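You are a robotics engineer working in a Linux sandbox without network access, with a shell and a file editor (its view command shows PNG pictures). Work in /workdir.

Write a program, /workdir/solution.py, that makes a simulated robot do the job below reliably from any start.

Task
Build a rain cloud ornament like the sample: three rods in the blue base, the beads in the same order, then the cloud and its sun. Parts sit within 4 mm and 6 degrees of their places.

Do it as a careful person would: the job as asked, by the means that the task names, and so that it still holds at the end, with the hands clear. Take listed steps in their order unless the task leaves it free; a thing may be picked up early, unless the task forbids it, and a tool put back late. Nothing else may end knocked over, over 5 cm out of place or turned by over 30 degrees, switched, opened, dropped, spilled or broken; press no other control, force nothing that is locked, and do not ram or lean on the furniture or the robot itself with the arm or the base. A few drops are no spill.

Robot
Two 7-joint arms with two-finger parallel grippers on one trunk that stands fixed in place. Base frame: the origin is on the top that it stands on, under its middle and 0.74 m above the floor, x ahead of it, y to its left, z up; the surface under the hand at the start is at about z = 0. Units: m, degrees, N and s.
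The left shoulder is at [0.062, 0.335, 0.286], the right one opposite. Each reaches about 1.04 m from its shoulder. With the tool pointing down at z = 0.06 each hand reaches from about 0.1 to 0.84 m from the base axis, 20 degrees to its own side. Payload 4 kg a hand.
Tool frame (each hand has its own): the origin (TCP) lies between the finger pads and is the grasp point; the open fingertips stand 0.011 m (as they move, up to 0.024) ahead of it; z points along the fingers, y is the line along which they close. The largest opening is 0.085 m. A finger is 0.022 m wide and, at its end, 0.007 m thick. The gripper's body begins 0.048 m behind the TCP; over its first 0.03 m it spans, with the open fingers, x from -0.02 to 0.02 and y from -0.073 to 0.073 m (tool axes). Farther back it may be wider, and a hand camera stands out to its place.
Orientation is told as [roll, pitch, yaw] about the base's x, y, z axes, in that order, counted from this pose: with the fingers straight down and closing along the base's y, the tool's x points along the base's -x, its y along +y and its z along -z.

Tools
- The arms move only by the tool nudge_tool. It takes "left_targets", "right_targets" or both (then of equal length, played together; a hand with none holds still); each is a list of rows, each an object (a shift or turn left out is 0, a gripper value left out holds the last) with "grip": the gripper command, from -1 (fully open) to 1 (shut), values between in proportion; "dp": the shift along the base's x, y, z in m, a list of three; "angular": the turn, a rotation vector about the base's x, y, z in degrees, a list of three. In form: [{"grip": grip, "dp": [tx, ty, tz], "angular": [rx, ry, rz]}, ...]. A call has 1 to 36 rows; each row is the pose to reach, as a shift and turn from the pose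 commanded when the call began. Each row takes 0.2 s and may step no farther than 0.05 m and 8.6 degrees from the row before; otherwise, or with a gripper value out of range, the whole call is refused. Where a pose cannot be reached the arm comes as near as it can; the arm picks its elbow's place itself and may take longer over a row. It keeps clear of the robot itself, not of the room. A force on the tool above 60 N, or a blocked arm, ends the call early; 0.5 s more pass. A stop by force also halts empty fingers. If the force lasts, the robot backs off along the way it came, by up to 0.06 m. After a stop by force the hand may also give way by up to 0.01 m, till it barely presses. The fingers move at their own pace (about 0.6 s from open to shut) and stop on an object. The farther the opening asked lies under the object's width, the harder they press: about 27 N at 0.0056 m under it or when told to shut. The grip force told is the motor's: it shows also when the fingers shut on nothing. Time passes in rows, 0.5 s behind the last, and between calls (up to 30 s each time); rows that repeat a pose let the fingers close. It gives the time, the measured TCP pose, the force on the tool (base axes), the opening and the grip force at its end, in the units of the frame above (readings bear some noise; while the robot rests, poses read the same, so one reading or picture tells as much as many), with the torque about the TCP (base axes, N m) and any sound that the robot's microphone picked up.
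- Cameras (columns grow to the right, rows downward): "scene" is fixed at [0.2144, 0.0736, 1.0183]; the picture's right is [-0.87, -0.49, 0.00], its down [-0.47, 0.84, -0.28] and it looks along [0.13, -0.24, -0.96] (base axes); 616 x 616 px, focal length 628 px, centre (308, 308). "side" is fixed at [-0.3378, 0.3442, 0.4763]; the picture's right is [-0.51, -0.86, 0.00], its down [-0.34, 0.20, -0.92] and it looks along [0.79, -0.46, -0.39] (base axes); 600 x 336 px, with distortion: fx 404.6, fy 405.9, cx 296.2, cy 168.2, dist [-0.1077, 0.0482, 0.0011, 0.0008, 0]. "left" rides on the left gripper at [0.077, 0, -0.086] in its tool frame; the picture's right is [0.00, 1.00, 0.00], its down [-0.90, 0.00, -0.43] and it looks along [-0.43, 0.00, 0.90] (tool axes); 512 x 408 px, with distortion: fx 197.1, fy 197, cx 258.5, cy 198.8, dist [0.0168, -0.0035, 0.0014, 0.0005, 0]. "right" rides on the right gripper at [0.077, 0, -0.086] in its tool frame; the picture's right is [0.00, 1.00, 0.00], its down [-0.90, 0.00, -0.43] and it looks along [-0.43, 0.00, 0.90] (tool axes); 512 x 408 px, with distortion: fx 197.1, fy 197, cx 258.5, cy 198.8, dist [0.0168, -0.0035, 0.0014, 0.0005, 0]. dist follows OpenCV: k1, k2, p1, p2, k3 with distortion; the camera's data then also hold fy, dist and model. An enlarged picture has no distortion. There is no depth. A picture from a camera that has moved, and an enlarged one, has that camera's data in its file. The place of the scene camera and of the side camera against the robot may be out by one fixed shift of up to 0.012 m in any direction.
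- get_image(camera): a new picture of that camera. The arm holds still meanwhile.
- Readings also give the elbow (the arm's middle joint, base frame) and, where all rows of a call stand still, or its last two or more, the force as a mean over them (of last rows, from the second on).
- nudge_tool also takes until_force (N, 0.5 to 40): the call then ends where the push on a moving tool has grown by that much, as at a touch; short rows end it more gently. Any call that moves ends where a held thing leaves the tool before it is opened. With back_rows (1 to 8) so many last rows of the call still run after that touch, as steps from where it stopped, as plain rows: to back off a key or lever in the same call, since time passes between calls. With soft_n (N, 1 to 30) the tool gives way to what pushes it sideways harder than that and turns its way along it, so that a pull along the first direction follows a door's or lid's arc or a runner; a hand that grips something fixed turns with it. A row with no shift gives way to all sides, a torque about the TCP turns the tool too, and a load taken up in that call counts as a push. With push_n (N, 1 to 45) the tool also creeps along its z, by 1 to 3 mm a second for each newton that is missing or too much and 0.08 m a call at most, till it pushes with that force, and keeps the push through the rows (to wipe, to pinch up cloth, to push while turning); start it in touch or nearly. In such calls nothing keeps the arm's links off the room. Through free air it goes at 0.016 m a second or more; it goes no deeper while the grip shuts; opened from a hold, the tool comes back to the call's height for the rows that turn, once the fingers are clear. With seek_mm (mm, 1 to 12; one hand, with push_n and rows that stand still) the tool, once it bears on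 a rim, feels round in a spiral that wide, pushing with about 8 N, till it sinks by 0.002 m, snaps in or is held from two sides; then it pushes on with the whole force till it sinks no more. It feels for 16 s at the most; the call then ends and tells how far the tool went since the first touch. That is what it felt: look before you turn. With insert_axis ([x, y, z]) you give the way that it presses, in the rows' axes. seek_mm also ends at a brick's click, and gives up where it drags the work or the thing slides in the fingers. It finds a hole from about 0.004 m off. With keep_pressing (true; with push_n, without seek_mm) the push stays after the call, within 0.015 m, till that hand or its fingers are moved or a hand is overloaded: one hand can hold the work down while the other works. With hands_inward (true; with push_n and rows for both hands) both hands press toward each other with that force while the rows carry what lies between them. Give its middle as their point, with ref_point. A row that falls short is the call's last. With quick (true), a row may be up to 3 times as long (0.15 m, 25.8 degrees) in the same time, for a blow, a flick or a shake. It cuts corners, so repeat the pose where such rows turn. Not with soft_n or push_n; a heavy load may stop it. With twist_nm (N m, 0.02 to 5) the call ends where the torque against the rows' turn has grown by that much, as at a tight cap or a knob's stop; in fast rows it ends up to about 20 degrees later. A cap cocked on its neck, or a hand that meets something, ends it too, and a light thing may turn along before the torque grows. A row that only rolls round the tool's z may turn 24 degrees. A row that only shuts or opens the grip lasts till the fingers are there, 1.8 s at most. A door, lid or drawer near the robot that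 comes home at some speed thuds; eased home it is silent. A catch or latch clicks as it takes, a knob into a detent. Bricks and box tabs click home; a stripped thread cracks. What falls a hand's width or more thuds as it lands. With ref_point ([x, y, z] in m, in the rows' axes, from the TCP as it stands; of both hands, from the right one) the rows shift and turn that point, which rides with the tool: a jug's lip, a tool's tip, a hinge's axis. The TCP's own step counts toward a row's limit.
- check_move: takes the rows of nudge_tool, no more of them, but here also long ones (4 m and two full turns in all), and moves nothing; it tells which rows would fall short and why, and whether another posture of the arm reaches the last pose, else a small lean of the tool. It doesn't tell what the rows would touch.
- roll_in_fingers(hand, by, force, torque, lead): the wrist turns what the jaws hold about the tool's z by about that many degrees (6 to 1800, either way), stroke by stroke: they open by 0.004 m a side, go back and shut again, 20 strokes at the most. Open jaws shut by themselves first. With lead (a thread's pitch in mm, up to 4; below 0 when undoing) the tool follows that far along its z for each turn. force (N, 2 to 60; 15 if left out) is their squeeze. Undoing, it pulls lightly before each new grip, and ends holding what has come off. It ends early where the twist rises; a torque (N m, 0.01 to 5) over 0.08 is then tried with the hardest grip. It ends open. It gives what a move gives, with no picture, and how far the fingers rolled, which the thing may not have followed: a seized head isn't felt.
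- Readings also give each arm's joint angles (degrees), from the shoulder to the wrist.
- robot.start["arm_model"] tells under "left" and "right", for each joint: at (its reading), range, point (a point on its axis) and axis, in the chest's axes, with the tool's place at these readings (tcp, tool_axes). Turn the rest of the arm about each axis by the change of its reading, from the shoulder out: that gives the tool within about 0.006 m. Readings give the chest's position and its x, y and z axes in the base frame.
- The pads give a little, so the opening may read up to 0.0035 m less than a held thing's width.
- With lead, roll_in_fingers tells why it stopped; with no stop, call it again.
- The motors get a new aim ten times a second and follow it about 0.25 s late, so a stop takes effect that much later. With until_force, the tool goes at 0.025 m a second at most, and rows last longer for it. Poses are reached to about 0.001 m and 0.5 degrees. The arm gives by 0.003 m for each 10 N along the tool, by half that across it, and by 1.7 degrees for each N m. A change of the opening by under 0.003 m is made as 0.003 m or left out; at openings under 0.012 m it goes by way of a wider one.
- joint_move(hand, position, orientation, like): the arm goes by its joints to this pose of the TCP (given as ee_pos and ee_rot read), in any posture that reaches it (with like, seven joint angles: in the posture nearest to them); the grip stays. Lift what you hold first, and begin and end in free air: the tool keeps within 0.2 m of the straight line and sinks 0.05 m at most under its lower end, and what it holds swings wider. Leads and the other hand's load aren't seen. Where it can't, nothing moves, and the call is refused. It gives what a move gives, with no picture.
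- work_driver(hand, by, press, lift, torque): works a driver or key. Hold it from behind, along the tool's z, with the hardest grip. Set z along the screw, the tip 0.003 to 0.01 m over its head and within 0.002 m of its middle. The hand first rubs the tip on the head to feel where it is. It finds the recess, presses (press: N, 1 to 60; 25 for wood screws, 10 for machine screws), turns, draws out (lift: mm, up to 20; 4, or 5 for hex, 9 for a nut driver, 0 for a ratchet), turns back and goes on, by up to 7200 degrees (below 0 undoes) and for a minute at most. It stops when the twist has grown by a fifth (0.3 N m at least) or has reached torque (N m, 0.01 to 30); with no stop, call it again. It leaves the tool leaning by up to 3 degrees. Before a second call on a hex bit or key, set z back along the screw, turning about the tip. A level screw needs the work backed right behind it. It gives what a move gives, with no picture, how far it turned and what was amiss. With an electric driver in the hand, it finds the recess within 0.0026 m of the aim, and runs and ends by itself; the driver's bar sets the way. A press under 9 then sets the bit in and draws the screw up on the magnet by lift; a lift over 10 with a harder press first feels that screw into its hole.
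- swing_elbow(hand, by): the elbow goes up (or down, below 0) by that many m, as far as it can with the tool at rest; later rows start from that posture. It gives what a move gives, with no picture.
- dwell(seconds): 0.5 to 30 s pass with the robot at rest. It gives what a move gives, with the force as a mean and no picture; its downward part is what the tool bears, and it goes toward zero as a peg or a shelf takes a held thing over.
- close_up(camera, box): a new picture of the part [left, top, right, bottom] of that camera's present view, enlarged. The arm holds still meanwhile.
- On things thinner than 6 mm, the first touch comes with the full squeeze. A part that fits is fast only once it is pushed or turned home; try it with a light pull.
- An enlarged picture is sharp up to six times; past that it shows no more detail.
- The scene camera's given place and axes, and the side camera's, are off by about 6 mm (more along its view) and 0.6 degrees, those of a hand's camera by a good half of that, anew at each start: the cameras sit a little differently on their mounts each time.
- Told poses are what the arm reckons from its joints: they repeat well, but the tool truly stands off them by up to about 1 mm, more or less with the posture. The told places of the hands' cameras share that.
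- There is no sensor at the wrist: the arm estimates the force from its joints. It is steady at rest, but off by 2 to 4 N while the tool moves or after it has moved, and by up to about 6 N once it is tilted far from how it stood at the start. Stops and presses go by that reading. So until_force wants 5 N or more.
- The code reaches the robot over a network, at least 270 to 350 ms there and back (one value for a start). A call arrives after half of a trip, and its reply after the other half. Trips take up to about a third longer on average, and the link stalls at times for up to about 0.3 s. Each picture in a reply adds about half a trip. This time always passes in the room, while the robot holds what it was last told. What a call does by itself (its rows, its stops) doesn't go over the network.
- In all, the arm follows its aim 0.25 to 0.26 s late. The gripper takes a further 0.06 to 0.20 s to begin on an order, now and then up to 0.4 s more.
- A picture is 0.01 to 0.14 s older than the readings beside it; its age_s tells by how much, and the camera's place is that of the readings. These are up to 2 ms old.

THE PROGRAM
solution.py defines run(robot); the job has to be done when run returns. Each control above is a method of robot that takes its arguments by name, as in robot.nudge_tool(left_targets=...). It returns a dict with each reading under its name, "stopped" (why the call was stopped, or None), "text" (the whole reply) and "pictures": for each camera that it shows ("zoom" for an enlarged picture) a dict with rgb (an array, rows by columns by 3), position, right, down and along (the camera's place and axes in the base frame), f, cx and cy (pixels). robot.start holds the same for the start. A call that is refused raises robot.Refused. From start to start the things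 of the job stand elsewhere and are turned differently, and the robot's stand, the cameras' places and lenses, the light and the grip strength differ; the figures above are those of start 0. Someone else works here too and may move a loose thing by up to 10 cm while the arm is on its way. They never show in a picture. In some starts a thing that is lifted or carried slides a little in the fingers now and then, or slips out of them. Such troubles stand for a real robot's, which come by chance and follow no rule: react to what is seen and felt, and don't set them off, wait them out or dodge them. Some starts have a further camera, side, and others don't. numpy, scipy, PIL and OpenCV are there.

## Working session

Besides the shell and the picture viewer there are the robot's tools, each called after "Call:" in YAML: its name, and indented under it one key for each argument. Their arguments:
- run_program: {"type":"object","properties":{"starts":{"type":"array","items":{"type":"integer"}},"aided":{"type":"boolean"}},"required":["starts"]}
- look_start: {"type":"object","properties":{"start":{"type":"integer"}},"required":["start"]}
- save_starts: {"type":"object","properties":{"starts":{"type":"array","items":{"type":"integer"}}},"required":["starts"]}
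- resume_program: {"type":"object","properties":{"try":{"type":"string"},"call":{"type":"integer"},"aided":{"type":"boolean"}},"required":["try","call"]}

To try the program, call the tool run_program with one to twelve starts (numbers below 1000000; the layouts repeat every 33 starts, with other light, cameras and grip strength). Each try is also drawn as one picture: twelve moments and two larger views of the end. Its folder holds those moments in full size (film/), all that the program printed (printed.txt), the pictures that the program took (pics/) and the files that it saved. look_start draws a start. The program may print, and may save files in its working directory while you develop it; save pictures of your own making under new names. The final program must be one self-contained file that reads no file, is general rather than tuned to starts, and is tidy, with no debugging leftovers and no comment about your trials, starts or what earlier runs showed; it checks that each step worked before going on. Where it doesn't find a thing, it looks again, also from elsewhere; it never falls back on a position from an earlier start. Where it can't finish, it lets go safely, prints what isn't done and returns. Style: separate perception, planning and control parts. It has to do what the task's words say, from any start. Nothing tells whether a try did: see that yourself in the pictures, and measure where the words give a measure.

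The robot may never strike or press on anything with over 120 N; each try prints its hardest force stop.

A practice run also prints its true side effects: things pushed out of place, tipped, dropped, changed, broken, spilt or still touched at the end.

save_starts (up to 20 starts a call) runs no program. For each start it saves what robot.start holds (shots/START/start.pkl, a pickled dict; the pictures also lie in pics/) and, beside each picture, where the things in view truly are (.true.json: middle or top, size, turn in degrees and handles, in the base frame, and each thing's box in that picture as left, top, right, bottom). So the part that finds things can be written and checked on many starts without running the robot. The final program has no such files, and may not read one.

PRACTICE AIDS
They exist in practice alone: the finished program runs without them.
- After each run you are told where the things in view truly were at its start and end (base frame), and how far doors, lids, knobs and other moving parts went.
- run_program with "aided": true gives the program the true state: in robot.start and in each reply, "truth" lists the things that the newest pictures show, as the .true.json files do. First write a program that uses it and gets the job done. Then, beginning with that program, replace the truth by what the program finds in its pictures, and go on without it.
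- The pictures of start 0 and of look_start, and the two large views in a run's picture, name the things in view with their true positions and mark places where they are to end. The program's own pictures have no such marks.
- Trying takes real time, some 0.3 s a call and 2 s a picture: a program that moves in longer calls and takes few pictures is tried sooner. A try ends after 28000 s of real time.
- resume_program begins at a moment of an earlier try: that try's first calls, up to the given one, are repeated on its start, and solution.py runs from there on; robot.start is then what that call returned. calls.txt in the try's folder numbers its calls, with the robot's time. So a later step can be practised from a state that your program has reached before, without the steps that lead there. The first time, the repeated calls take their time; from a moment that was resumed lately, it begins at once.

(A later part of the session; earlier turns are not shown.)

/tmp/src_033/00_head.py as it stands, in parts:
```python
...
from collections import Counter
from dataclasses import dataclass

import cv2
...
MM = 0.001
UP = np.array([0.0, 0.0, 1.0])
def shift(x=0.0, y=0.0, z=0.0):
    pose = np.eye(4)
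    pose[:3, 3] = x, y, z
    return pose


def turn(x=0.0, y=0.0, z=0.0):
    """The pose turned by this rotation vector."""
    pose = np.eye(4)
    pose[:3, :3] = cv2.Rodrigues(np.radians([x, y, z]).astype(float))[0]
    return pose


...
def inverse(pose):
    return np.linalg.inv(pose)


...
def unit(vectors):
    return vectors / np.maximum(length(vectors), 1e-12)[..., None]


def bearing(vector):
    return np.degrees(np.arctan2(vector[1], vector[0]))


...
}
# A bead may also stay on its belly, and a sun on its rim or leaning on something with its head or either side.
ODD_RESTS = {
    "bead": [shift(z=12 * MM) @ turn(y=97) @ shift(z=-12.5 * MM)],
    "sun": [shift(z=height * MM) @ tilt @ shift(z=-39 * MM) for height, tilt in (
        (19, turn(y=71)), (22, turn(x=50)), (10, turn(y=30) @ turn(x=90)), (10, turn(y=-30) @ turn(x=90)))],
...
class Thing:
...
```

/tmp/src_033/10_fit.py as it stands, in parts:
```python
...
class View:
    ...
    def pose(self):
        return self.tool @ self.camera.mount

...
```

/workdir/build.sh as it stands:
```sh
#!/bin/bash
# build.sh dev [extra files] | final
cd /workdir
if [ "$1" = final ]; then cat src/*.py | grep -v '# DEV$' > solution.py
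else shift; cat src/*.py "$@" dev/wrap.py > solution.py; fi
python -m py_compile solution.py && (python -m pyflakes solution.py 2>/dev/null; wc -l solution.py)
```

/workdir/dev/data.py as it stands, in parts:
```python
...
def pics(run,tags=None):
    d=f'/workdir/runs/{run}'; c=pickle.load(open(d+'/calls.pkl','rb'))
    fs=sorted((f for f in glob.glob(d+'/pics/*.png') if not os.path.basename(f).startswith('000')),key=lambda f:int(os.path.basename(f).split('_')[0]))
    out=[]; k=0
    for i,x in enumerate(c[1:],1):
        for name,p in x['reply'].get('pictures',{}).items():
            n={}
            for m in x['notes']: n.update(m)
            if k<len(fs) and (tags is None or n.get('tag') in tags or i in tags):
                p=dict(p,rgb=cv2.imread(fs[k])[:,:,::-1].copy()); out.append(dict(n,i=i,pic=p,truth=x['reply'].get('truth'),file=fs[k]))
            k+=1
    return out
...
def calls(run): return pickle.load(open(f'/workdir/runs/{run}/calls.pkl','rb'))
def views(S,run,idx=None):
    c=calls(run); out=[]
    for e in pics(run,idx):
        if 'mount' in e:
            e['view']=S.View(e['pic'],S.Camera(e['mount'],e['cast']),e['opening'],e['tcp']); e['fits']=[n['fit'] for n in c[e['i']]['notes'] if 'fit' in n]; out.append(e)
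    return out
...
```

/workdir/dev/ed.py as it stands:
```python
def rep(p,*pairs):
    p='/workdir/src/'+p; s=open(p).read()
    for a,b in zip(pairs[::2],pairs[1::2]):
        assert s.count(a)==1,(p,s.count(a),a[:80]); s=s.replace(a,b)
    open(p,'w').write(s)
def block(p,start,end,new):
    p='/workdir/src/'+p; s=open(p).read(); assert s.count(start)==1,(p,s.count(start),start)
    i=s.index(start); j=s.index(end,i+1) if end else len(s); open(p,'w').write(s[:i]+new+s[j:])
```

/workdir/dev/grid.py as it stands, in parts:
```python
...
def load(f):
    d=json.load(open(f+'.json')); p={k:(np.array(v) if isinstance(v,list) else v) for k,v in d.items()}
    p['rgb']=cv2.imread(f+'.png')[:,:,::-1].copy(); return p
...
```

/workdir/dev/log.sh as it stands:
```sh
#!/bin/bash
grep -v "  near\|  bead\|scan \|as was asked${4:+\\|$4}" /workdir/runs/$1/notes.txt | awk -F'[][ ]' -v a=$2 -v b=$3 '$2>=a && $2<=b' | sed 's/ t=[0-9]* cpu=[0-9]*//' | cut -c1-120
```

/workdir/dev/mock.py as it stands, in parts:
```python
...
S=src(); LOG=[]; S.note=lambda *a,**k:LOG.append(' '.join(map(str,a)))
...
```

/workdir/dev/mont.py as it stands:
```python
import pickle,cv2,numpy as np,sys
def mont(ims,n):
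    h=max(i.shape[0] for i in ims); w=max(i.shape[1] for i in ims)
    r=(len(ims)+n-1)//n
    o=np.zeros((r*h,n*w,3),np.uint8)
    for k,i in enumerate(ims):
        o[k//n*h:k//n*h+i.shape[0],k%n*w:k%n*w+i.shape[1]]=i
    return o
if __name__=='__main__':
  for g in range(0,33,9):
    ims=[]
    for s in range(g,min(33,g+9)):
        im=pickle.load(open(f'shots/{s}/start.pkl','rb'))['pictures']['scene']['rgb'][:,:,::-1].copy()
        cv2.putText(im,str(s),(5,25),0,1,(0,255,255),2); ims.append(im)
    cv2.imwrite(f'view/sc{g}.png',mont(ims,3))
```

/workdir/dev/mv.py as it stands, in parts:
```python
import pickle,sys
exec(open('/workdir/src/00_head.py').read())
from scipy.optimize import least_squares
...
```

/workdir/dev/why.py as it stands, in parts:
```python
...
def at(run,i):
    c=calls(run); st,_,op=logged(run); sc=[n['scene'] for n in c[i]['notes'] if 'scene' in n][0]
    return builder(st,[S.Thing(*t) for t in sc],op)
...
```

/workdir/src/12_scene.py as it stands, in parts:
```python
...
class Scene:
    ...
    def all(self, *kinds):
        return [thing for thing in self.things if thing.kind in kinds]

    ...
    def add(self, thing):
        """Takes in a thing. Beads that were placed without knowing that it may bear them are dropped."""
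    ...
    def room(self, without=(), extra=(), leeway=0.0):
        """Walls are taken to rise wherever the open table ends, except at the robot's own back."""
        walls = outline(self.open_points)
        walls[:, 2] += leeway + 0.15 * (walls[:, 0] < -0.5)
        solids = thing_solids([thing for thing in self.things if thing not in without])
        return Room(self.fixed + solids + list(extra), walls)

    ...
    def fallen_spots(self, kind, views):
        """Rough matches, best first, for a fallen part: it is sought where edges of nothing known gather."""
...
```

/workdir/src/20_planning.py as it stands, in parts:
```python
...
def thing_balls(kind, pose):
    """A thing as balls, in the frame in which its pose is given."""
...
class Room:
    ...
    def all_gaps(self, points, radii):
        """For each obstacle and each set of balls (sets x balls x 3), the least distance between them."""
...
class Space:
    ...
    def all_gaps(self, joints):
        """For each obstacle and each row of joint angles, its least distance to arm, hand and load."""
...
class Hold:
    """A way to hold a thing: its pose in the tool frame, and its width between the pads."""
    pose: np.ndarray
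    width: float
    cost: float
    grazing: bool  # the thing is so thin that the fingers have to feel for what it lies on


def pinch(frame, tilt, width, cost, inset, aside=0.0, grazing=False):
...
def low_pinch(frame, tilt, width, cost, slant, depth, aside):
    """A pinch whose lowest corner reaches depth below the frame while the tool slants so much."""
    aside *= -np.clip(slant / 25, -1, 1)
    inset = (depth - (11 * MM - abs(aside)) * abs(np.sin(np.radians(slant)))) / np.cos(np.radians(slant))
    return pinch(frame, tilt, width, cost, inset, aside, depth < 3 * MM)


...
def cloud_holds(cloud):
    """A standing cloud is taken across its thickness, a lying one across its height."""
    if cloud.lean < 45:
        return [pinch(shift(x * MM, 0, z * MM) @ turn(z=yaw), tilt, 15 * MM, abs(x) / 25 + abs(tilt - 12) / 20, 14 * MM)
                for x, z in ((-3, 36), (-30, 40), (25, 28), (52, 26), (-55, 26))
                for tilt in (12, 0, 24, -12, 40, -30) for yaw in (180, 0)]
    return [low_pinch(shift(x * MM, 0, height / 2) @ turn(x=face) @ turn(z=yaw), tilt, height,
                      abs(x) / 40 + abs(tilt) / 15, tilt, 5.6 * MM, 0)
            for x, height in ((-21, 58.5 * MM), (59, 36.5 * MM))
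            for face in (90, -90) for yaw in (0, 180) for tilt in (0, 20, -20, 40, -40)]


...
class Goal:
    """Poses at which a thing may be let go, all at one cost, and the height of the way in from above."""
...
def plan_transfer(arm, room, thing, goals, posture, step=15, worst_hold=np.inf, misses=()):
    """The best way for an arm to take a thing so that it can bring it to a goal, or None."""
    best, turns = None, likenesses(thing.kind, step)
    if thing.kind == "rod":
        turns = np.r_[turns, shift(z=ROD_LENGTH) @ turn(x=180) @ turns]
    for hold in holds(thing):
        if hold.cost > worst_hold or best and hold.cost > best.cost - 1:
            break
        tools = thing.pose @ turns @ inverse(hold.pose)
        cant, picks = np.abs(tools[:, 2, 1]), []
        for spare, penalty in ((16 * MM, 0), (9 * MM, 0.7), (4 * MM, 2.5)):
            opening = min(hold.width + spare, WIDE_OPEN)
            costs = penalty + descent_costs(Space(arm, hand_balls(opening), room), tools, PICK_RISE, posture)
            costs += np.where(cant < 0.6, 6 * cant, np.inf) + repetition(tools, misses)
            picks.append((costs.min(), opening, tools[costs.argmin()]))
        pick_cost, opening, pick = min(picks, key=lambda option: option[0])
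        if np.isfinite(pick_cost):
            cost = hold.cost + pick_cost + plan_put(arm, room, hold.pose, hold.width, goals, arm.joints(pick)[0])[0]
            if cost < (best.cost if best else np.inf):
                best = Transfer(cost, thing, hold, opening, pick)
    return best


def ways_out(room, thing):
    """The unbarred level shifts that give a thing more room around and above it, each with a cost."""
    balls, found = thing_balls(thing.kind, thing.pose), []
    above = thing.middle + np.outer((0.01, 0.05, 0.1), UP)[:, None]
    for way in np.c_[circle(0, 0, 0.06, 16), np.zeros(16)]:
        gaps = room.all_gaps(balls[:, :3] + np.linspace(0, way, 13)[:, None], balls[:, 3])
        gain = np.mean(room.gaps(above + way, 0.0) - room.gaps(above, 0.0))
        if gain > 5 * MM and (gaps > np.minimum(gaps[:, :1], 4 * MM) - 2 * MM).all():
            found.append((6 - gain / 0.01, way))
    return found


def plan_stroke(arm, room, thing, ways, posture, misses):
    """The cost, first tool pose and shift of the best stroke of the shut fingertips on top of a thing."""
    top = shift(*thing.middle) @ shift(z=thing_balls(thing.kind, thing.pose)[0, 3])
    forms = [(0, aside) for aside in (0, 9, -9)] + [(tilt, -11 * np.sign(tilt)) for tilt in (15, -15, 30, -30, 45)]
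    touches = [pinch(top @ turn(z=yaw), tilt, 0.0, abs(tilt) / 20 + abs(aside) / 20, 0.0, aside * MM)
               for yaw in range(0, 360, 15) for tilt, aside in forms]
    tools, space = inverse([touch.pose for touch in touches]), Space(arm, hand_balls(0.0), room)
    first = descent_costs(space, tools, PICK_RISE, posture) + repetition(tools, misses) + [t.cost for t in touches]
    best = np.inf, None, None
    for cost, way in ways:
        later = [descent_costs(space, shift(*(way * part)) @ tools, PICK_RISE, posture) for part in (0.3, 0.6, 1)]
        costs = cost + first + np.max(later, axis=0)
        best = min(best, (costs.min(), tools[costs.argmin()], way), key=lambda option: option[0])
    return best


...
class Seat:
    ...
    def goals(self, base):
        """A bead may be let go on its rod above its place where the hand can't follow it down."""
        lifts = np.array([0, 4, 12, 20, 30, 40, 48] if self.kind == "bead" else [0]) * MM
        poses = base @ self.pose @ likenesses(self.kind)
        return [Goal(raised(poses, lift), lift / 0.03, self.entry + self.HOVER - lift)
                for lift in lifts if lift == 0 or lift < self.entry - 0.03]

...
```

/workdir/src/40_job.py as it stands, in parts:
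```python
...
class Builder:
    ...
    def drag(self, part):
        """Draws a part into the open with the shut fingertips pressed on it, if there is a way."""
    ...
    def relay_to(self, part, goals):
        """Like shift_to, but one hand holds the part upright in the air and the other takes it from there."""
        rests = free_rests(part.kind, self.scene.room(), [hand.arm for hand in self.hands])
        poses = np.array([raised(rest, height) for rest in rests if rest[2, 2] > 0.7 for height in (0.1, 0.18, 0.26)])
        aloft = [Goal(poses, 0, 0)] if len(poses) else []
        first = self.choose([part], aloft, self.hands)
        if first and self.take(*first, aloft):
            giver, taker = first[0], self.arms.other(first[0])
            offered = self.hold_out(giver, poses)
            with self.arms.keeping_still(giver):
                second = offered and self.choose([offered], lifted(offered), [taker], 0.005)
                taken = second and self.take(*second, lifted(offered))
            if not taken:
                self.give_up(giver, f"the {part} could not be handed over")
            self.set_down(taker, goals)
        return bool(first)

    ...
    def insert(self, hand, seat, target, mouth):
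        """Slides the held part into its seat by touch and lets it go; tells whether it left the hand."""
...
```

Call:
resume_program:
  try: "033_start229"
  call: 377

```text
start 229: the program ran to its end; ended at 1275 s after 274 calls; force stops 0; side effects: none; picture: runs/036_start229/film.png
truly, at the start (base frame, m): ornament base middle [0.378, -0.131, 0.015], turned -31.0 degrees; raindrop bead middle [0.124, -0.013, 0.026], turned 82.0 degrees; raindrop bead middle [0.264, 0.09, 0.014], turned -120.0 degrees; raindrop bead middle [0.116, 0.117, 0.014], turned -3.0 degrees; raindrop bead middle [0.245, -0.14, 0.014], turned 49.0 degrees; raindrop bead middle [0.253, -0.065, 0.014], turned 95.0 degrees; raindrop bead middle [0.159, 0.148, 0.014], turned -180.0 degrees; raindrop bead middle [0.511, -0.185, 0.014], turned 119.0 degrees; raindrop bead middle [0.312, 0.013, 0.014], turned -122.0 degrees; raindrop bead middle [0.189, 0.07, 0.026], turned -48.0 degrees; brass rod middle [0.501, -0.244, 0.076], turned -44.0 degrees; brass rod middle [0.534, -0.275, 0.076], turned -44.0 degrees; brass rod middle [0.566, -0.307, 0.076], turned -44.0 degrees; plywood cloud middle [0.284, -0.352, 0.029], turned 90.0 degrees; plywood sun middle [0.549, -0.353, 0.039], turned -44.0 degrees; rod holder middle [0.506, -0.318, 0.02], turned -44.0 degrees
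truly, at the end (base frame, m): ornament base middle [0.378, -0.131, 0.015], turned -31.0 degrees; raindrop bead middle [0.414, -0.153, 0.098], turned 99.0 degrees; raindrop bead middle [0.378, -0.131, 0.098], turned -163.0 degrees; raindrop bead middle [0.341, -0.109, 0.098], turned -94.0 degrees; raindrop bead middle [0.413, -0.153, 0.071], turned 87.0 degrees; raindrop bead middle [0.342, -0.11, 0.044], turned 143.0 degrees; raindrop bead middle [0.342, -0.11, 0.071], turned 79.0 degrees; raindrop bead middle [0.414, -0.153, 0.044], turned 101.0 degrees; raindrop bead middle [0.378, -0.132, 0.044], turned -129.0 degrees; raindrop bead middle [0.378, -0.132, 0.071], turned -123.0 degrees; brass rod middle [0.342, -0.109, 0.072], turned -31.0 degrees; brass rod middle [0.414, -0.153, 0.072], turned -31.0 degrees; plywood cloud middle [0.379, -0.131, 0.151], turned -31.0 degrees; plywood sun middle [0.414, -0.152, 0.172], turned -31.0 degrees; rod holder middle [0.506, -0.318, 0.02], turned -44.0 degrees; sample ornament middle [0.569, 0.032, 0.121], turned -12.0 degrees
The ornament is built.
```

```bash
cd /workdir; dev/log.sh 036_start229 0 300 'mouth\|seated'
```

```text
[13]   fallen cloud 0.48 0.37 150 [ 528.5 -290.5  -13.2] 93.2
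[23]   fallen cloud 0.42 0.83 112 [ 542.3 -267.4  -14. ] 172.2
[29]   large cloud 0.45 0.47 1.0
[36]   fallen cloud 0.48 0.37 338 [ 478.2 -368.2   63.4] 142.1
[47]   fallen cloud 0.65 0.85 452 [313.1 -46.9  17.2] 47.5
[47] DRAG cloud left 4.0 [0.  0.1 0. ] 0
[53] touched [-0.3 -0.1 13.5]
[55] touched [ 7.5 18.7  4.6]
[57] touched [15.  37.5 -3.9]
[59] SETBACK the cloud lay where no hand can take it
[70]   fallen cloud 0.52 0.49 232 [309.7 -47.6   1.8] 98.7
[81]   large cloud 0.61 0.55 1.0
[95]   fallen cloud 0.61 0.9 449 [312.9 -46.4  17.4] 47.4
[95] DRAG cloud right 4.4 [0.  0.1 0. ] 0
[101] touched [-0.4  0.9  5.2]
[103] touched [ 7.5 19.  -3.4]
[105] touched [ 15.4  37.9 -12.2]
[107] SETBACK the cloud lay where no hand can take it
[119]   fallen cloud 0.5 0.4 240 [ 548.7 -286.1    5. ] 44.5
[131]   fallen cloud 0.52 0.74 443 [313.  -47.6  19.7] 46.2
[131] DRAG cloud left 6.9 [0.  0.1 0. ] 0
[135] touched [0.2 0.1 5.5]
[137] touched [ 7.8 18.4 -3.7]
[139] touched [ 15.3  36.8 -12.9]
[141] SETBACK the cloud lay where no hand can take it
[153]   fallen cloud 0.55 0.52 230 [316.6 -43.6   2.9] 97.8
[165]   fallen cloud 0.6 0.39 124 [ 471.1 -254.    -5.1] 92.6
[184]   fallen cloud 0.62 0.91 449 [313.6 -46.9  17. ] 46.6
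[184] DRAG cloud right 7.5 [0.  0.1 0. ] 15
[190] touched [-0.3  0.1  9.9]
[192] touched [ 7.6 18.7  2.7]
[194] touched [ 15.6  37.1 -10.4]
[196] SETBACK the cloud lay where no hand can take it
[208]   fallen cloud 0.88 0.91 241 [312.  -22.8   7.4] 87.5
[208] PLAN cloud right 6.6 slant 0 open 0.0525 [312.  -22.8   7.5]
[212] measure cloud 0.85 160 [ 0.1  0.3 -0.8] z 6.7 lean 90
[215] grip 0.0359 [-0.8 -0.7  0.3]
[223] measure cloud 0.84 159 [-0.4  0.3 -0.2] z 7.3 lean 90
[223] PLAN cloud left 4.7 slant 20 open 0.07450000000000001 [348.8 138.2   7.5]
[230] measure cloud 0.89 158 [ 0.2  0.6 -0.3] z 7.2 lean 90
[233] grip 0.0571 [ 0.8 -0.1  0.7]
[239] held cloud 0.84 153 [-0.3 -0.2  1.2] [ 0.2  0.5 -0.1] w 0.0571
[241] measure base 0.89 60 [0.2 0.6 0.6] z 0.4 lean 0
[245] insert cloud lift 0 depth 16.6 short -0.6 False
[249] PLAN sun right 1.0 slant 0 open 0.022 [ 548.8 -353.7   49.5]
[253] measure sun 0.87 131 [ 0.2 -0.  -0.2] z 10.3 lean 0
[256] grip 0.0061 [ 0.5 -0.4  0.5]
[263] held sun 0.68 108 [-0.7 -0.   0.6] [-0.3 -0.1  0.3] w 0.0061
[265] measure base 0.85 111 [-0.1 -1.1 -0.1] z 0.3 lean 0
[269] insert sun lift 0 depth 15.3 short -1.3 False
```

```bash
cd /workdir && python - <<'E'
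import sys; sys.path.insert(0,'dev')
from ed import *
block('20_planning.py','def ways_out(','def plan_stroke(','''def ways_out(room, thing):
    """Unbarred level shifts for a thing, with costs: it should gain room, and go along its face if that slopes."""
    balls, found = thing_balls(thing.kind, thing.pose), []
    face = thing.pose[:3, 1] * (thing.kind in ("cloud", "sun"))
    above = thing.middle + np.outer((0.01, 0.05, 0.1), UP)[:, None]
    for yaw in np.arange(0, 360, 22.5) + bearing(face):
        way = 0.06 * turn(z=yaw)[:3, 0]
        gaps = room.all_gaps(balls[:, :3] + np.linspace(0, way, 13)[:, None], balls[:, 3])
        gain = np.mean(room.gaps(above + way, 0.0) - room.gaps(above, 0.0))
        if gain > -2 * MM and (gaps > np.minimum(gaps[:, :1], 4 * MM) - 2 * MM).all():
            found.append((6 - gain / 0.01 + 15 * abs(face @ unit(way)), way))
    return found


''')
rep('00_head.py','''# A bead may also stay on its belly, and a sun on its rim or leaning on something with its head or either side.
''','''# A bead may also stay on its belly and a sun on its rim, and cloud and sun may lean on something.
''','''    "sun": [shift(z=height * MM) @ tilt''','''    "cloud": [shift(z=25 * MM) @ turn(x=lean) @ shift(z=-29 * MM) for lean in (48, -48)],
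    "sun": [shift(z=height * MM) @ tilt''')
E
cat > /tmp/t5.py <<'E'
import sys; sys.path.insert(0,'dev')
from why import *
run='036_start229'; c=calls(run)
b=at('033_start229',377)
for i in (13,23,36,47,70,95,119,131,153,165,184,208):
    # panorama = the two full-size zooms before
    idx=[k for k in range(max(i-16,1),i) if c[k]['name']=='close_up' and c[k]['args']['box'][1]==0 and c[k]['args']['box'][3]==216][-2:]
    vs=[e['view'] for e in views(S,run,idx)]; t0=time.time()
    ms=b.scene.fallen_spots('cloud',vs)
    print(i,idx,[(round(float(m.quality),2),(S.Thing('cloud',m.pose).middle*1000).round().tolist(),round(S.Thing('cloud',m.pose).lean)) for m in ms[:3]],round(time.time()-t0))
n=[n for n in c[95]['notes'] if 'rough' in n][0]
t=S.Thing(*n['fit']); b.scene.add(t); b.drag(t); print(LOG[-1],t.pose[:3,0])
print(S.ways_out(b.scene.room([t]),t))
E
python /tmp/t5.py
```

```text
13 [6, 7] [(0.5, [346.0, -261.0, 3.0], 83), (0.5, [345.0, -261.0, 3.0], 83), (0.49, [256.0, -266.0, 4.0], 83)] 21
23 [15, 16] [(0.48, [414.0, -46.0, 1.0], 83), (0.47, [334.0, -445.0, -3.0], 29)] 15
36 [27, 28] [(0.77, [111.0, 143.0, 41.0], 6), (0.62, [439.0, -219.0, 64.0], 23), (0.49, [299.0, -494.0, 18.0], 57)] 15
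47 [38, 39] [(0.57, [738.0, -453.0, 20.0], 37), (0.44, [-69.0, 303.0, 11.0], 75)] 14
70 [62, 63] [(0.57, [406.0, 281.0, 17.0], 70), (0.57, [406.0, 282.0, 17.0], 70), (0.54, [329.0, -149.0, 24.0], 50)] 17
95 [85, 86] [(0.58, [736.0, -450.0, 21.0], 38)] 15
119 [110, 111] [(0.43, [237.0, 230.0, 7.0], 74)] 16
131 [122, 123] [(0.64, [384.0, 24.0, 47.0], 95), (0.63, [369.0, 27.0, 40.0], 96), (0.46, [215.0, 368.0, 43.0], 97)] 18
153 [144, 145] [(0.75, [58.0, -101.0, 21.0], 100), (0.52, [316.0, 44.0, 14.0], 84), (0.49, [313.0, 45.0, 12.0], 95)] 14
165 [155, 156] [(0.6, [360.0, 5.0, 29.0], 101), (0.57, [346.0, -168.0, 12.0], 90), (0.52, [581.0, -177.0, 46.0], 13)] 13
184 [174, 175] [(0.6, [735.0, -449.0, 24.0], 39), (0.47, [409.0, -448.0, 17.0], 46), (0.45, [14.0, -70.0, -11.0], 78)] 13
208 [199, 200] [(0.68, [562.0, -253.0, 48.0], 42), (0.62, [236.0, -91.0, 31.0], 77)] 13
DRAG cloud left 5.0 [0.05 0.04 0.  ] 0 [0.78 0.63 0.01]
[(np.float64(7.513780604880259), array([-0.06, -0.02,  0.  ])), (np.float64(4.586750984191898), array([-0.05, -0.04,  0.  ])), (np.float64(2.8671145439148016), array([0.05, 0.04, 0.  ])), (np.float64(5.882392179053239), array([0.03, 0.05, 0.  ])), (np.float64(9.991281671493807), array([0.01, 0.06, 0.  ]))]
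```

```bash
cd /workdir && ls runs/036_start229/pics/*.png | wc -l; ls runs/036_start229/pics | head -12 | tr '\n' ' '; python - <<'E'
import sys,json; sys.path.insert(0,'dev')
from data import *
c=calls('036_start229'); print(sum(len(x['reply'].get('pictures',{})) for x in c[1:]))
for e in pics('036_start229',list(range(1,16))):
    print(e['i'],os.path.basename(e['file']),np.array(e['pic']['position']),np.array(json.load(open(e['file'][:-3]+'json'))['position']))
E
```

```text
111
425_zoom.json 425_zoom.png 426_left.json 426_left.png 427_right.json 427_right.png 431_zoom.json 431_zoom.png 432_zoom.json 432_zoom.png 433_zoom.json 433_zoom.png 110
1 425_zoom.png [0.37 0.25 0.78] [ 0.53 -0.28  0.21]
2 426_left.png [ 0.53 -0.28  0.21] [0.37 0.25 0.78]
6 427_right.png [ 0.44 -0.18  0.36] [ 0.53 -0.28  0.21]
7 431_zoom.png [ 0.44 -0.18  0.36] [ 0.44 -0.18  0.36]
8 432_zoom.png [ 0.44 -0.18  0.36] [ 0.44 -0.18  0.36]
11 433_zoom.png [ 0.55 -0.23  0.22] [ 0.44 -0.18  0.36]
13 437_zoom.png [ 0.53 -0.26  0.22] [ 0.55 -0.23  0.22]
15 439_zoom.png [ 0.58 -0.06  0.29] [ 0.53 -0.26  0.22]
```

```bash
cd /workdir && python - <<'E'
p='dev/data.py'; s=open(p).read()
if 'extra=' not in s:
    s=s.replace("    out=[]; k=0\n","    extra=len(fs)-sum(len(x['reply'].get('pictures',{})) for x in c[1:])\n    out=[]; k=max(extra,0)\n",1); open(p,'w').write(s)
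E
python /tmp/t5.py | cut -c1-200
```

```text
13 [6, 7] [(0.47, [533.0, -269.0, 6.0], 89)] 6
23 [15, 16] [(0.82, [313.0, -45.0, 17.0], 48), (0.48, [539.0, -267.0, 17.0], 85), (0.46, [531.0, -278.0, -7.0], 87)] 13
36 [27, 28] [(0.56, [-48.0, 262.0, 29.0], 90), (0.52, [310.0, -43.0, 15.0], 48), (0.51, [310.0, -43.0, 15.0], 48)] 10
47 [38, 39] [(0.75, [312.0, -47.0, 17.0], 48), (0.75, [312.0, -47.0, 17.0], 48), (0.75, [312.0, -47.0, 17.0], 48)] 12
70 [62, 63] [(0.86, [313.0, -47.0, 17.0], 48), (0.44, [455.0, 333.0, 16.0], 63)] 10
95 [85, 86] [(0.73, [313.0, -47.0, 16.0], 49), (0.73, [313.0, -47.0, 16.0], 49), (0.73, [313.0, -47.0, 16.0], 48)] 11
119 [110, 111] [(0.81, [313.0, -48.0, 17.0], 47), (0.81, [313.0, -48.0, 17.0], 47), (0.54, [561.0, -278.0, 34.0], 2)] 12
131 [122, 123] [(0.82, [314.0, -46.0, 17.0], 47), (0.82, [314.0, -46.0, 17.0], 47), (0.57, [313.0, -49.0, 13.0], 80)] 11
153 [144, 145] [(0.83, [314.0, -47.0, 18.0], 47), (0.82, [314.0, -47.0, 18.0], 47), (0.82, [314.0, -47.0, 18.0], 47)] 12
165 [155, 156] [(0.83, [314.0, -47.0, 17.0], 47), (0.64, [88.0, 387.0, 43.0], 11), (0.62, [448.0, -260.0, 25.0], 46)] 12
184 [174, 175] [(0.76, [313.0, -47.0, 17.0], 47), (0.76, [313.0, -47.0, 17.0], 47), (0.75, [313.0, -47.0, 16.0], 47)] 12
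208 [199, 200] [(0.89, [312.0, -23.0, 10.0], 92), (0.89, [312.0, -23.0, 10.0], 92), (0.87, [312.0, -23.0, 9.0], 87)] 10
DRAG cloud left 5.0 [0.05 0.04 0.  ] 0 [0.78 0.63 0.01]
[(np.float64(7.513780604880259), array([-0.06, -0.02,  0.  ])), (np.float64(4.586750984191898), array([-0.05, -0.04,  0.  ])), (np.float64(2.8671145439148016), array([0.05, 0.04, 0.  ])), (np.float64(
```

```bash
cd /workdir && SEATS=1 python dev/resume.py 033_start229 377
```

```text
2414 solution.py
```

Call:
resume_program:
  try: "033_start229"
  call: 377

```text
start 229: the program ran to its end; ended at 1045 s after 166 calls; force stops 0; side effects: none; picture: runs/037_start229/film.png
truly, at the start (base frame, m): ornament base middle [0.378, -0.131, 0.015], turned -31.0 degrees; raindrop bead middle [0.124, -0.013, 0.026], turned 82.0 degrees; raindrop bead middle [0.264, 0.09, 0.014], turned -120.0 degrees; raindrop bead middle [0.116, 0.117, 0.014], turned -3.0 degrees; raindrop bead middle [0.245, -0.14, 0.014], turned 49.0 degrees; raindrop bead middle [0.253, -0.065, 0.014], turned 95.0 degrees; raindrop bead middle [0.159, 0.148, 0.014], turned -180.0 degrees; raindrop bead middle [0.511, -0.185, 0.014], turned 119.0 degrees; raindrop bead middle [0.312, 0.013, 0.014], turned -122.0 degrees; raindrop bead middle [0.189, 0.07, 0.026], turned -48.0 degrees; brass rod middle [0.501, -0.244, 0.076], turned -44.0 degrees; brass rod middle [0.534, -0.275, 0.076], turned -44.0 degrees; brass rod middle [0.566, -0.307, 0.076], turned -44.0 degrees; plywood cloud middle [0.284, -0.352, 0.029], turned 90.0 degrees; plywood sun middle [0.549, -0.353, 0.039], turned -44.0 degrees; rod holder middle [0.506, -0.318, 0.02], turned -44.0 degrees
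truly, at the end (base frame, m): ornament base middle [0.378, -0.131, 0.015], turned -31.0 degrees; raindrop bead middle [0.414, -0.153, 0.098], turned 99.0 degrees; raindrop bead middle [0.378, -0.132, 0.098], turned -163.0 degrees; raindrop bead middle [0.341, -0.11, 0.098], turned -94.0 degrees; raindrop bead middle [0.413, -0.153, 0.071], turned 87.0 degrees; raindrop bead middle [0.342, -0.11, 0.044], turned 143.0 degrees; raindrop bead middle [0.342, -0.11, 0.071], turned 79.0 degrees; raindrop bead middle [0.414, -0.153, 0.044], turned 101.0 degrees; raindrop bead middle [0.378, -0.132, 0.044], turned -129.0 degrees; raindrop bead middle [0.378, -0.132, 0.071], turned -123.0 degrees; brass rod middle [0.378, -0.131, 0.072], turned -2.0 degrees; brass rod middle [0.342, -0.11, 0.072], turned -31.0 degrees; brass rod middle [0.414, -0.153, 0.072], turned -31.0 degrees; plywood cloud middle [0.378, -0.131, 0.151], turned -31.0 degrees; plywood sun middle [0.549, -0.353, 0.039], turned -44.0 degrees; rod holder middle [0.506, -0.318, 0.02], turned -44.0 degrees
The ornament is built.
```

```bash
cd /workdir; dev/log.sh 037_start229 0 300 'mouth\|seated'
```

```text
[14]   fallen cloud 0.45 0.51 181 [ 467.3 -259.7    7.3] 102.2
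[25]   fallen cloud 0.88 0.88 449 [312.7 -46.3  18.2] 47.5
[25] DRAG cloud left 5.0 [0. 0. 0.] 0
[29] touched [-0.1  0.3  5.4]
[31] touched [15.7 12.4  4.6]
[33] touched [31.1 25.   1.6]
[35] SETBACK the cloud lay where no hand can take it
[47]   fallen cloud 0.87 0.87 452 [326.6 -36.   16.3] 48.7
[47] DRAG cloud right 4.4 [0.1 0.  0. ] 0
[54] touched [-0.5  1.   9.2]
[56] touched [17.2 10.1  7.4]
[58] touched [34.6 20.7  3.6]
[60] SETBACK the cloud lay where no hand can take it
[72]   fallen cloud 0.87 0.85 424 [339.2 -31.8  15.4] 51.3
[72] DRAG cloud left 5.2 [0.1 0.  0. ] 0
[79] touched [ 0.6 -0.5 17.5]
[81] touched [19.1  6.1 -8.4]
[83] touched [37.9 13.  -8.4]
[85] SETBACK the cloud lay where no hand can take it
[97]   fallen cloud 0.89 0.86 306 [360.4 -17.9   7.8] 89.8
[97] PLAN cloud left 9.1 slant 0 open 0.0525 [360.4 -17.9   7.5]
[101] measure cloud 0.96 111 [-0.3  0.2  0.1] z 7.6 lean 90
[104] grip 0.0359 [-0.4  0.1 -0. ]
[113] measure cloud 0.96 111 [0.5 0.3 0.8] z 8.3 lean 90
[113] PLAN cloud left 5.1 slant 20 open 0.07450000000000001 [353.4 112.6   7.5]
[117] measure cloud 0.9 158 [-0.1  0.1 -0. ] z 7.5 lean 90
[120] grip 0.0571 [ 0.3 -0.1  0.4]
[122] stopped joint_move stopped (left hand): the held thing left the tool; the commanded pose is now the measured one
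[122] SETBACK the left arm did not get through
[126] measure base 0.93 109 [-1.2  0.5 -0.9] z -0.1 lean 0
[130] measure base 0.88 133 [ 2.1 -0.8  0.8] z 0.7 lean 0
[141]   fallen cloud 0.96 0.86 316 [357.9 120.2   7.8] 90.4
[141] PLAN cloud left 4.9 slant 20 open 0.07450000000000001 [357.9 120.2   7.5]
[144] measure cloud 0.9 158 [-0.1  0.1 -0.2] z 7.3 lean 90
[147] grip 0.0571 [0.6 0.4 0.4]
[154] held cloud 0.85 153 [-0.2 -0.2  0.6] [ 0.2 -0.2 -0.1] w 0.0571
[156] measure base 0.88 63 [-0.9  0.8 -0.2] z 0.4 lean 0
[160] insert cloud lift 0 depth 16.2 short -0.2 False
```

```bash
cd /workdir && python dev/resume.py 033_start229 340; grep -n "^ *34[0-2]" runs/033_start229/calls.txt | cut -c1-150
```

```text
2414 solution.py
340:340 521.1 s nudge_tool
341:341 521.8 s nudge_tool
342:342 524.0 s joint_move
```

Call:
resume_program:
  try: "033_start229"
  call: 341

```text
start 229: the program ran to its end; ended at 846 s after 149 calls; force stops 0; side effects: none; picture: runs/038_start229/film.png
truly, at the start (base frame, m): ornament base middle [0.378, -0.131, 0.015], turned -31.0 degrees; raindrop bead middle [0.124, -0.013, 0.026], turned 82.0 degrees; raindrop bead middle [0.264, 0.09, 0.014], turned -120.0 degrees; raindrop bead middle [0.116, 0.117, 0.014], turned -3.0 degrees; raindrop bead middle [0.245, -0.14, 0.014], turned 49.0 degrees; raindrop bead middle [0.253, -0.065, 0.014], turned 95.0 degrees; raindrop bead middle [0.159, 0.148, 0.014], turned -180.0 degrees; raindrop bead middle [0.511, -0.185, 0.014], turned 119.0 degrees; raindrop bead middle [0.312, 0.013, 0.014], turned -122.0 degrees; raindrop bead middle [0.189, 0.07, 0.026], turned -48.0 degrees; brass rod middle [0.501, -0.244, 0.076], turned -44.0 degrees; brass rod middle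 [0.534, -0.275, 0.076], turned -44.0 degrees; brass rod middle [0.566, -0.307, 0.076], turned -44.0 degrees; plywood cloud middle [0.284, -0.352, 0.029], turned 90.0 degrees; plywood sun middle [0.549, -0.353, 0.039], turned -44.0 degrees; rod holder middle [0.506, -0.318, 0.02], turned -44.0 degrees
truly, at the end (base frame, m): ornament base middle [0.378, -0.131, 0.015], turned -31.0 degrees; raindrop bead middle [0.414, -0.153, 0.098], turned 102.0 degrees; raindrop bead middle [0.378, -0.132, 0.098], turned -169.0 degrees; raindrop bead middle [0.342, -0.109, 0.098], turned -99.0 degrees; raindrop bead middle [0.414, -0.153, 0.071], turned 88.0 degrees; raindrop bead middle [0.342, -0.109, 0.044], turned 138.0 degrees; raindrop bead middle [0.342, -0.109, 0.071], turned 70.0 degrees; raindrop bead middle [0.414, -0.153, 0.044], turned 102.0 degrees; raindrop bead middle [0.378, -0.131, 0.044], turned -130.0 degrees; raindrop bead middle [0.378, -0.131, 0.071], turned -123.0 degrees; brass rod middle [0.342, -0.109, 0.072], turned -31.0 degrees; brass rod middle [0.414, -0.153, 0.072], turned -31.0 degrees; plywood cloud middle [0.379, -0.132, 0.151], turned -31.0 degrees; plywood sun middle [0.414, -0.152, 0.172], turned -31.0 degrees; rod holder middle [0.506, -0.318, 0.02], turned -44.0 degrees; sample ornament middle [0.569, 0.032, 0.121], turned -12.0 degrees
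The ornament is built.
```

```bash
cd /workdir; dev/log.sh 038_start229 0 300 'mouth'; cat dev/monte_flat.py
```

```text
[14]   fallen cloud 0.96 0.81 250 [ 262.8 -351.3    8.6] 93.7
[14] PLAN cloud right 7.3 slant 40 open 0.0525 [ 262.8 -351.3    7.5]
[21] measure cloud 0.87 167 [ 0.4 -0.1  0. ] z 7.5 lean 90
[24] grip 0.0344 [-0.3 -0.1  1.8]
[30] held cloud 0.55 102 [ 8.9 -1.9 15.2] [-0.5 13.7  3.1] w 0.034
[32] held cloud 0.73 86 [-16.8  -0.2  -0.8] [0.3 1.7 0.1] w 0.034
[34] measure base 0.92 73 [-0.5 -0.1 -0.4] z 0.6 lean 0
[36] stopped nudge_tool stopped in row 6 (right hand): the held thing left the tool; the commanded pose is now the measu
[36] insert cloud lift 0 depth -5.4 short 21.4 False
[40] seated? cloud 0.22 134 [3.  3.4 1. ] [ 2.9  0.7 -0.5]
[40] SETBACK the cloud is not seen in its place
[42] measure base 0.92 110 [-1.6  0.7 -0.4] z 0.2 lean 0
[42] seated? cloud 0.14 221 [-0.5 -0.5 -1.4] [0.  0.4 0.1]
[43] seated? cloud 0.12 218 [-0.3 -0.8 -1.5] [-0.1  0.9  0. ]
[45] measure base 0.8 133 [1.9 0.2 0.3] z 0.5 lean 0
[45] seated? cloud 0.01 228 [ 0.2  0.6 -0.6] [0.4 0.4 0.6]
[46] seated? cloud 0.02 228 [-0.7  2.1 -1.9] [1.  1.3 1. ]
[57]   fallen cloud 0.9 0.91 229 [403.4 -74.1   8.4] 89.1
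[57] DRAG cloud right 5.8 [-0.   0.1  0. ] 30
[64] touched [-0.2  0.6 -1. ]
[66] touched [-2.  20.4 -1. ]
[68] touched [-3.9 39.3 -1.1]
[70] SETBACK the cloud lay where no hand can take it
[82]   fallen cloud 0.91 0.87 250 [397.2 -18.7   8.1] 92.8
[82] PLAN cloud right 7.1 slant 0 open 0.07450000000000001 [397.2 -18.7   7.5]
[87] measure cloud 0.86 134 [-0.2 -0.7 -0.9] z 6.6 lean 90
[90] grip 0.0571 [ 0.1 -0.5  0.9]
[98] measure cloud 0.85 133 [ 0.5  0.6 -0.7] z 6.8 lean 90
[98] PLAN cloud left 4.7 slant 20 open 0.07450000000000001 [365.7 122.4   7.5]
[105] measure cloud 0.88 158 [ 0.2  1.1 -0.1] z 7.4 lean 90
[108] grip 0.0571 [-0.2 -0.4  0.1]
[114] held cloud 0.83 155 [-0.3 -0.2  0.3] [ 0.2 -0.1 -0.1] w 0.0571
[116] measure base 0.89 59 [0.6 0.6 0. ] z 0.3 lean 0
[120] insert cloud lift 0 depth 16.2 short -0.2 False
[124] seated? cloud 0.81 180 [ 0.1 -0.3 -0.1] [ 0.1 -0.1 -0.1]
[124] PLAN sun right 1.0 slant 0 open 0.022 [ 548.8 -353.7   49.5]
[128] measure sun 0.83 131 [ 0.2  0.5 -0. ] z 10.5 lean 0
[131] grip 0.0061 [-0.1 -0.2  0.1]
[138] held sun 0.67 109 [-0.  -0.1  0.4] [-0.3  0.1  0.3] w 0.0061
[140] measure base 0.84 114 [-0.2 -0.4 -0.2] z 0.2 lean 0
[144] insert sun lift 0 depth 15.0 short -1.0 False
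[147] seated? sun 0.7 112 [-0.4 -0.  -0.3] [ 0.1 -0.2  0.5]
import sys; sys.path.insert(0,'/workdir/dev')
from mock import *
def case(seed):
    rng=np.random.default_rng(seed); s=100+seed%33
    d=sorted(glob.glob(f'/workdir/runs/02[345]_start{s}'))[0]
    b=builder(*logged(os.path.basename(d))); base=b.scene.one('base'); c0=b.scene.one('cloud').pose[:3,3]
    b.scene.things=[t for t in b.scene.things if t.kind not in('bead','rod','cloud')]
    seats=S.plan_seats([['blue']*3]*3)
    for x in seats[:12]: b.record(x)
    room=b.scene.room(extra=S.column_solids(b.hands[0].arm)+S.column_solids(b.hands[1].arm))
    while True:
        p=c0+(base.pose[:3,3]-c0)*rng.random()+rng.normal(0,.04,3)
        pose=S.shift(p[0],p[1])@S.turn(z=rng.uniform(0,360))@S.RESTS['cloud'][1+(seed//33)%2]
        bl=S.thing_balls('cloud',pose)
        if room.gaps(bl[None,:,:3],bl[:,3])[0]>.002: break
    b.scene.things.append(S.Thing('cloud',pose)); b.front=-1
    return b,seats[12],s
if __name__=='__main__':
  for seed in range(*map(int,sys.argv[1:])):
    LOG.clear(); t0=time.time(); b,seat,s=case(seed); b.ATTEMPTS=2
    r=b.fill(seat)
    print(seed,s,round(time.time()-t0),r,'picks',sum(l.startswith('grip') for l in LOG),[l[:50] for l in LOG if l.startswith(('SETBACK','NO WAY','hold out'))][:4],flush=True)
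```

```bash
cd /workdir && python - <<'E'
import sys; sys.path.insert(0,'dev')
from ed import *
rep('00_head.py','from dataclasses import dataclass\n','from dataclasses import dataclass, replace\n')
rep('20_planning.py',
'''    grazing: bool  # the thing is so thin that the fingers have to feel for what it lies on
''','''    grazing: bool  # the thing is so thin that the fingers have to feel for what it lies on
    shaky: bool = False  # the thing's weight may swing it in the fingers
''',
'''    """A standing cloud is taken across its thickness, a lying one across its height."""
''','''    """A standing cloud is taken across its thickness, a lying one across its height: by its middle or its end."""
''',
'''    return [low_pinch(shift(x * MM, 0, height / 2) @ turn(x=face) @ turn(z=yaw), tilt, height,
                      abs(x) / 40 + abs(tilt) / 15, tilt, 5.6 * MM, 0)
            for x, height in ((-21, 58.5 * MM), (59, 36.5 * MM))
''','''    return [replace(low_pinch(shift(x * MM, 0, height / 2) @ turn(x=face) @ turn(z=yaw), tilt, height,
                              abs(x) / 40 + abs(tilt) / 15 * (1 + shaky), tilt, 5.6 * MM, 0), shaky=shaky)
            for x, height, shaky in ((-21, 58.5 * MM, False), (59, 36.5 * MM, True))
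''',
'''    cost: float
    rise: float
''','''    cost: float
    rise: float
    exact: bool = False  # it takes a steady hold
''',
'''            break
        tools = thing.pose @ turns @ inverse(hold.pose)
''','''            break
        if hold.shaky and any(goal.exact for goal in goals):
            continue
        tools = thing.pose @ turns @ inverse(hold.pose)
''',
'''self.entry + self.HOVER - lift)
''','''self.entry + self.HOVER - lift, exact=True)
''')
rep('40_job.py','aloft = [Goal(poses, 0, 0)] if','aloft = [Goal(poses, 0, 0, exact=True)] if')
E
nproc; (for k in 0 1 2 3; do OMP_NUM_THREADS=1 timeout 560 python dev/monte_flat.py $k 66 4 > /tmp/mf$k.txt 2>&1 & done; wait); cat /tmp/mf?.txt | sort -n | cut -c1-170
```

```text
2
0 100 24 None picks 2 []
1 101 1 None picks 1 []
2 102 29 None picks 2 []
3 103 1 None picks 1 []
4 104 1 None picks 1 []
5 105 30 None picks 3 ['hold out 16 17 5.6']
6 106 1 None picks 1 []
7 107 31 None picks 3 ['hold out 13 18 5.6']
8 108 1 None picks 1 []
9 109 24 None picks 2 []
10 110 30 None picks 3 ['hold out 13 13 6.0']
11 111 1 None picks 1 []
12 112 35 None picks 2 []
13 113 64 None picks 4 ['hold out 0 10 []', 'SETBACK the cloud could not be handed over', 'hold out 24 25 5.1']
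14 114 69 None picks 3 ['hold out 5 10 7.4', 'NO WAY left [ 79.15  74.71  -0.    73.62  73.54  9', 'NO WAY left [ 79.15  74.71  -0.    73.62  73.54  9', 'NO WAY left [ 79
15 115 19 None picks 2 []
16 116 21 None picks 2 []
17 117 1 None picks 1 []
18 118 36 None picks 3 ['hold out 20 20 5.4']
19 119 1 None picks 1 []
20 120 1 None picks 1 []
21 121 26 None picks 3 ['hold out 7 14 5.8']
22 122 30 None picks 3 ['hold out 15 17 4.4']
23 123 1 None picks 1 []
24 124 23 None picks 2 []
25 125 0 None picks 1 []
26 126 20 None picks 2 []
27 127 30 None picks 3 ['hold out 6 6 8.4', 'NO WAY left [  1.39  68.1   -0.   107.51 -71.44  9']
28 128 26 None picks 3 ['hold out 6 9 5.7']
29 129 1 None picks 1 []
30 130 1 None picks 1 []
31 131 0 None picks 1 []
32 132 0 None picks 1 []
33 100 1 None picks 1 []
34 101 26 None picks 3 ['hold out 11 12 5.4']
35 102 1 None picks 1 []
36 103 1 None picks 1 []
37 104 22 None picks 2 []
38 105 0 None picks 1 []
39 106 1 None picks 1 []
40 107 33 None picks 3 ['hold out 21 21 4.9']
41 108 21 None picks 2 []
42 109 30 None picks 3 ['hold out 8 8 7.0']
43 110 63 no cloud was found picks 0 ['SETBACK the cloud lay where no hand can take it']
44 111 1 None picks 1 []
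45 112 40 None picks 3 ['hold out 14 16 5.8']
46 113 1 None picks 1 []
47 114 1 None picks 1 []
48 115 1 None picks 1 []
49 116 21 None picks 2 []
50 117 22 None picks 3 ['hold out 6 8 5.5']
51 118 5 None picks 1 []
52 119 29 None picks 3 ['hold out 15 17 5.9']
53 120 1 None picks 1 []
54 121 14 None picks 2 []
55 122 114 no cloud was found picks 0 ['SETBACK the cloud lay where no hand can take it']
56 123 1 None picks 1 []
57 124 31 None picks 3 ['hold out 19 19 5.6']
58 125 0 None picks 1 []
59 126 21 None picks 2 []
60 127 37 None picks 3 ['hold out 10 11 5.6', 'NO WAY left [   2.61   68.87   -0.     99.8   -72.']
61 128 1 None picks 1 []
62 129 15 None picks 3 ['hold out 16 21 6.1']
63 130 13 None picks 2 []
64 131 66 no cloud was found picks 0 ['SETBACK the cloud lay where no hand can take it']
65 132 0 None picks 1 []
```

```bash
cd /workdir && cat dev/job_flat.py; cat dev/job_relay.py
```

```text
_done = set(); _line_up = Builder.line_up; _seats = plan_seats
def plan_seats(order): return [s for s in _seats(order) if s.kind in ('rod', 'cloud')]
def _slip(self, hand, seat):
    base = self.scene.one('base').pose
    if seat.kind == 'cloud' and not _done:
        _done.add(1); rng = np.random.default_rng(int(abs(base[0, 3]) * 1e6))
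        for rod in range(3): self.scene.fixed += thing_solids([Thing('bead', base @ bead_seat(rod, k)) for k in range(3)])
        spot = free_spots(self.scene.room(), [h.arm for h in self.hands], 1)[0]
        for _ in range(200):
            tool = spot @ turn(z=rng.uniform(0, 360)) @ shift(z=0.025) @ turn(x=rng.choice([-40, 40])) @ inverse(hand.load.pose)
            if np.isfinite(descent_costs(self.arms.space(hand), tool[None], 0.065, hand.posture())[0]): break
        self.arms.go_to(hand, tool); hand.grip(0.07); hand.move(raised(tool, 0.065))
        hand.grip(0.0); raise Setback(f'DEV DROP {seat}')
    return _line_up(self, hand, seat)
Builder.line_up = _slip


_done = set(); _line_up = Builder.line_up; _seats = plan_seats
def plan_seats(order): return [s for s in _seats(order) if s.kind in ('rod', 'cloud')]
def _slip(self, hand, seat):
    base = self.scene.one('base').pose
    if seat.kind == 'cloud' and not _done:
        _done.add(1); rng = np.random.default_rng(int(abs(base[0, 3]) * 1e6))
        for rod in range(3): self.scene.fixed += thing_solids([Thing('bead', base @ bead_seat(rod, k)) for k in range(3)])
        spot = free_spots(self.scene.room(), [h.arm for h in self.hands], 1)[0]
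        for _ in range(200):
            tool = spot @ turn(z=rng.uniform(0, 360)) @ shift(z=0.025) @ turn(x=rng.choice([-40, 40])) @ inverse(hand.load.pose)
            if np.isfinite(descent_costs(self.arms.space(hand), tool[None], 0.065, hand.posture())[0]): break
        self.arms.go_to(hand, tool); hand.grip(0.07); hand.move(raised(tool, 0.065))
        hand.grip(0.0); raise Setback(f'DEV DROP {seat}')
    return _line_up(self, hand, seat)
Builder.line_up = _slip
_fetch = Builder.fetch
def _f(self, seat):
    parts = self.scene.loose(seat.kind, seat.colour)
    if seat.kind == 'cloud' and parts and parts[0].lean > 45:
        note('FORCE RELAY', self.relay_to(parts[0], self.stopovers('cloud', seat.goals(self.scene.one('base').pose))))
    return _fetch(self, seat)
Builder.fetch = _f
```

```bash
cd /workdir && ./build.sh dev dev/job_relay.py
```

```text
2421 solution.py
```

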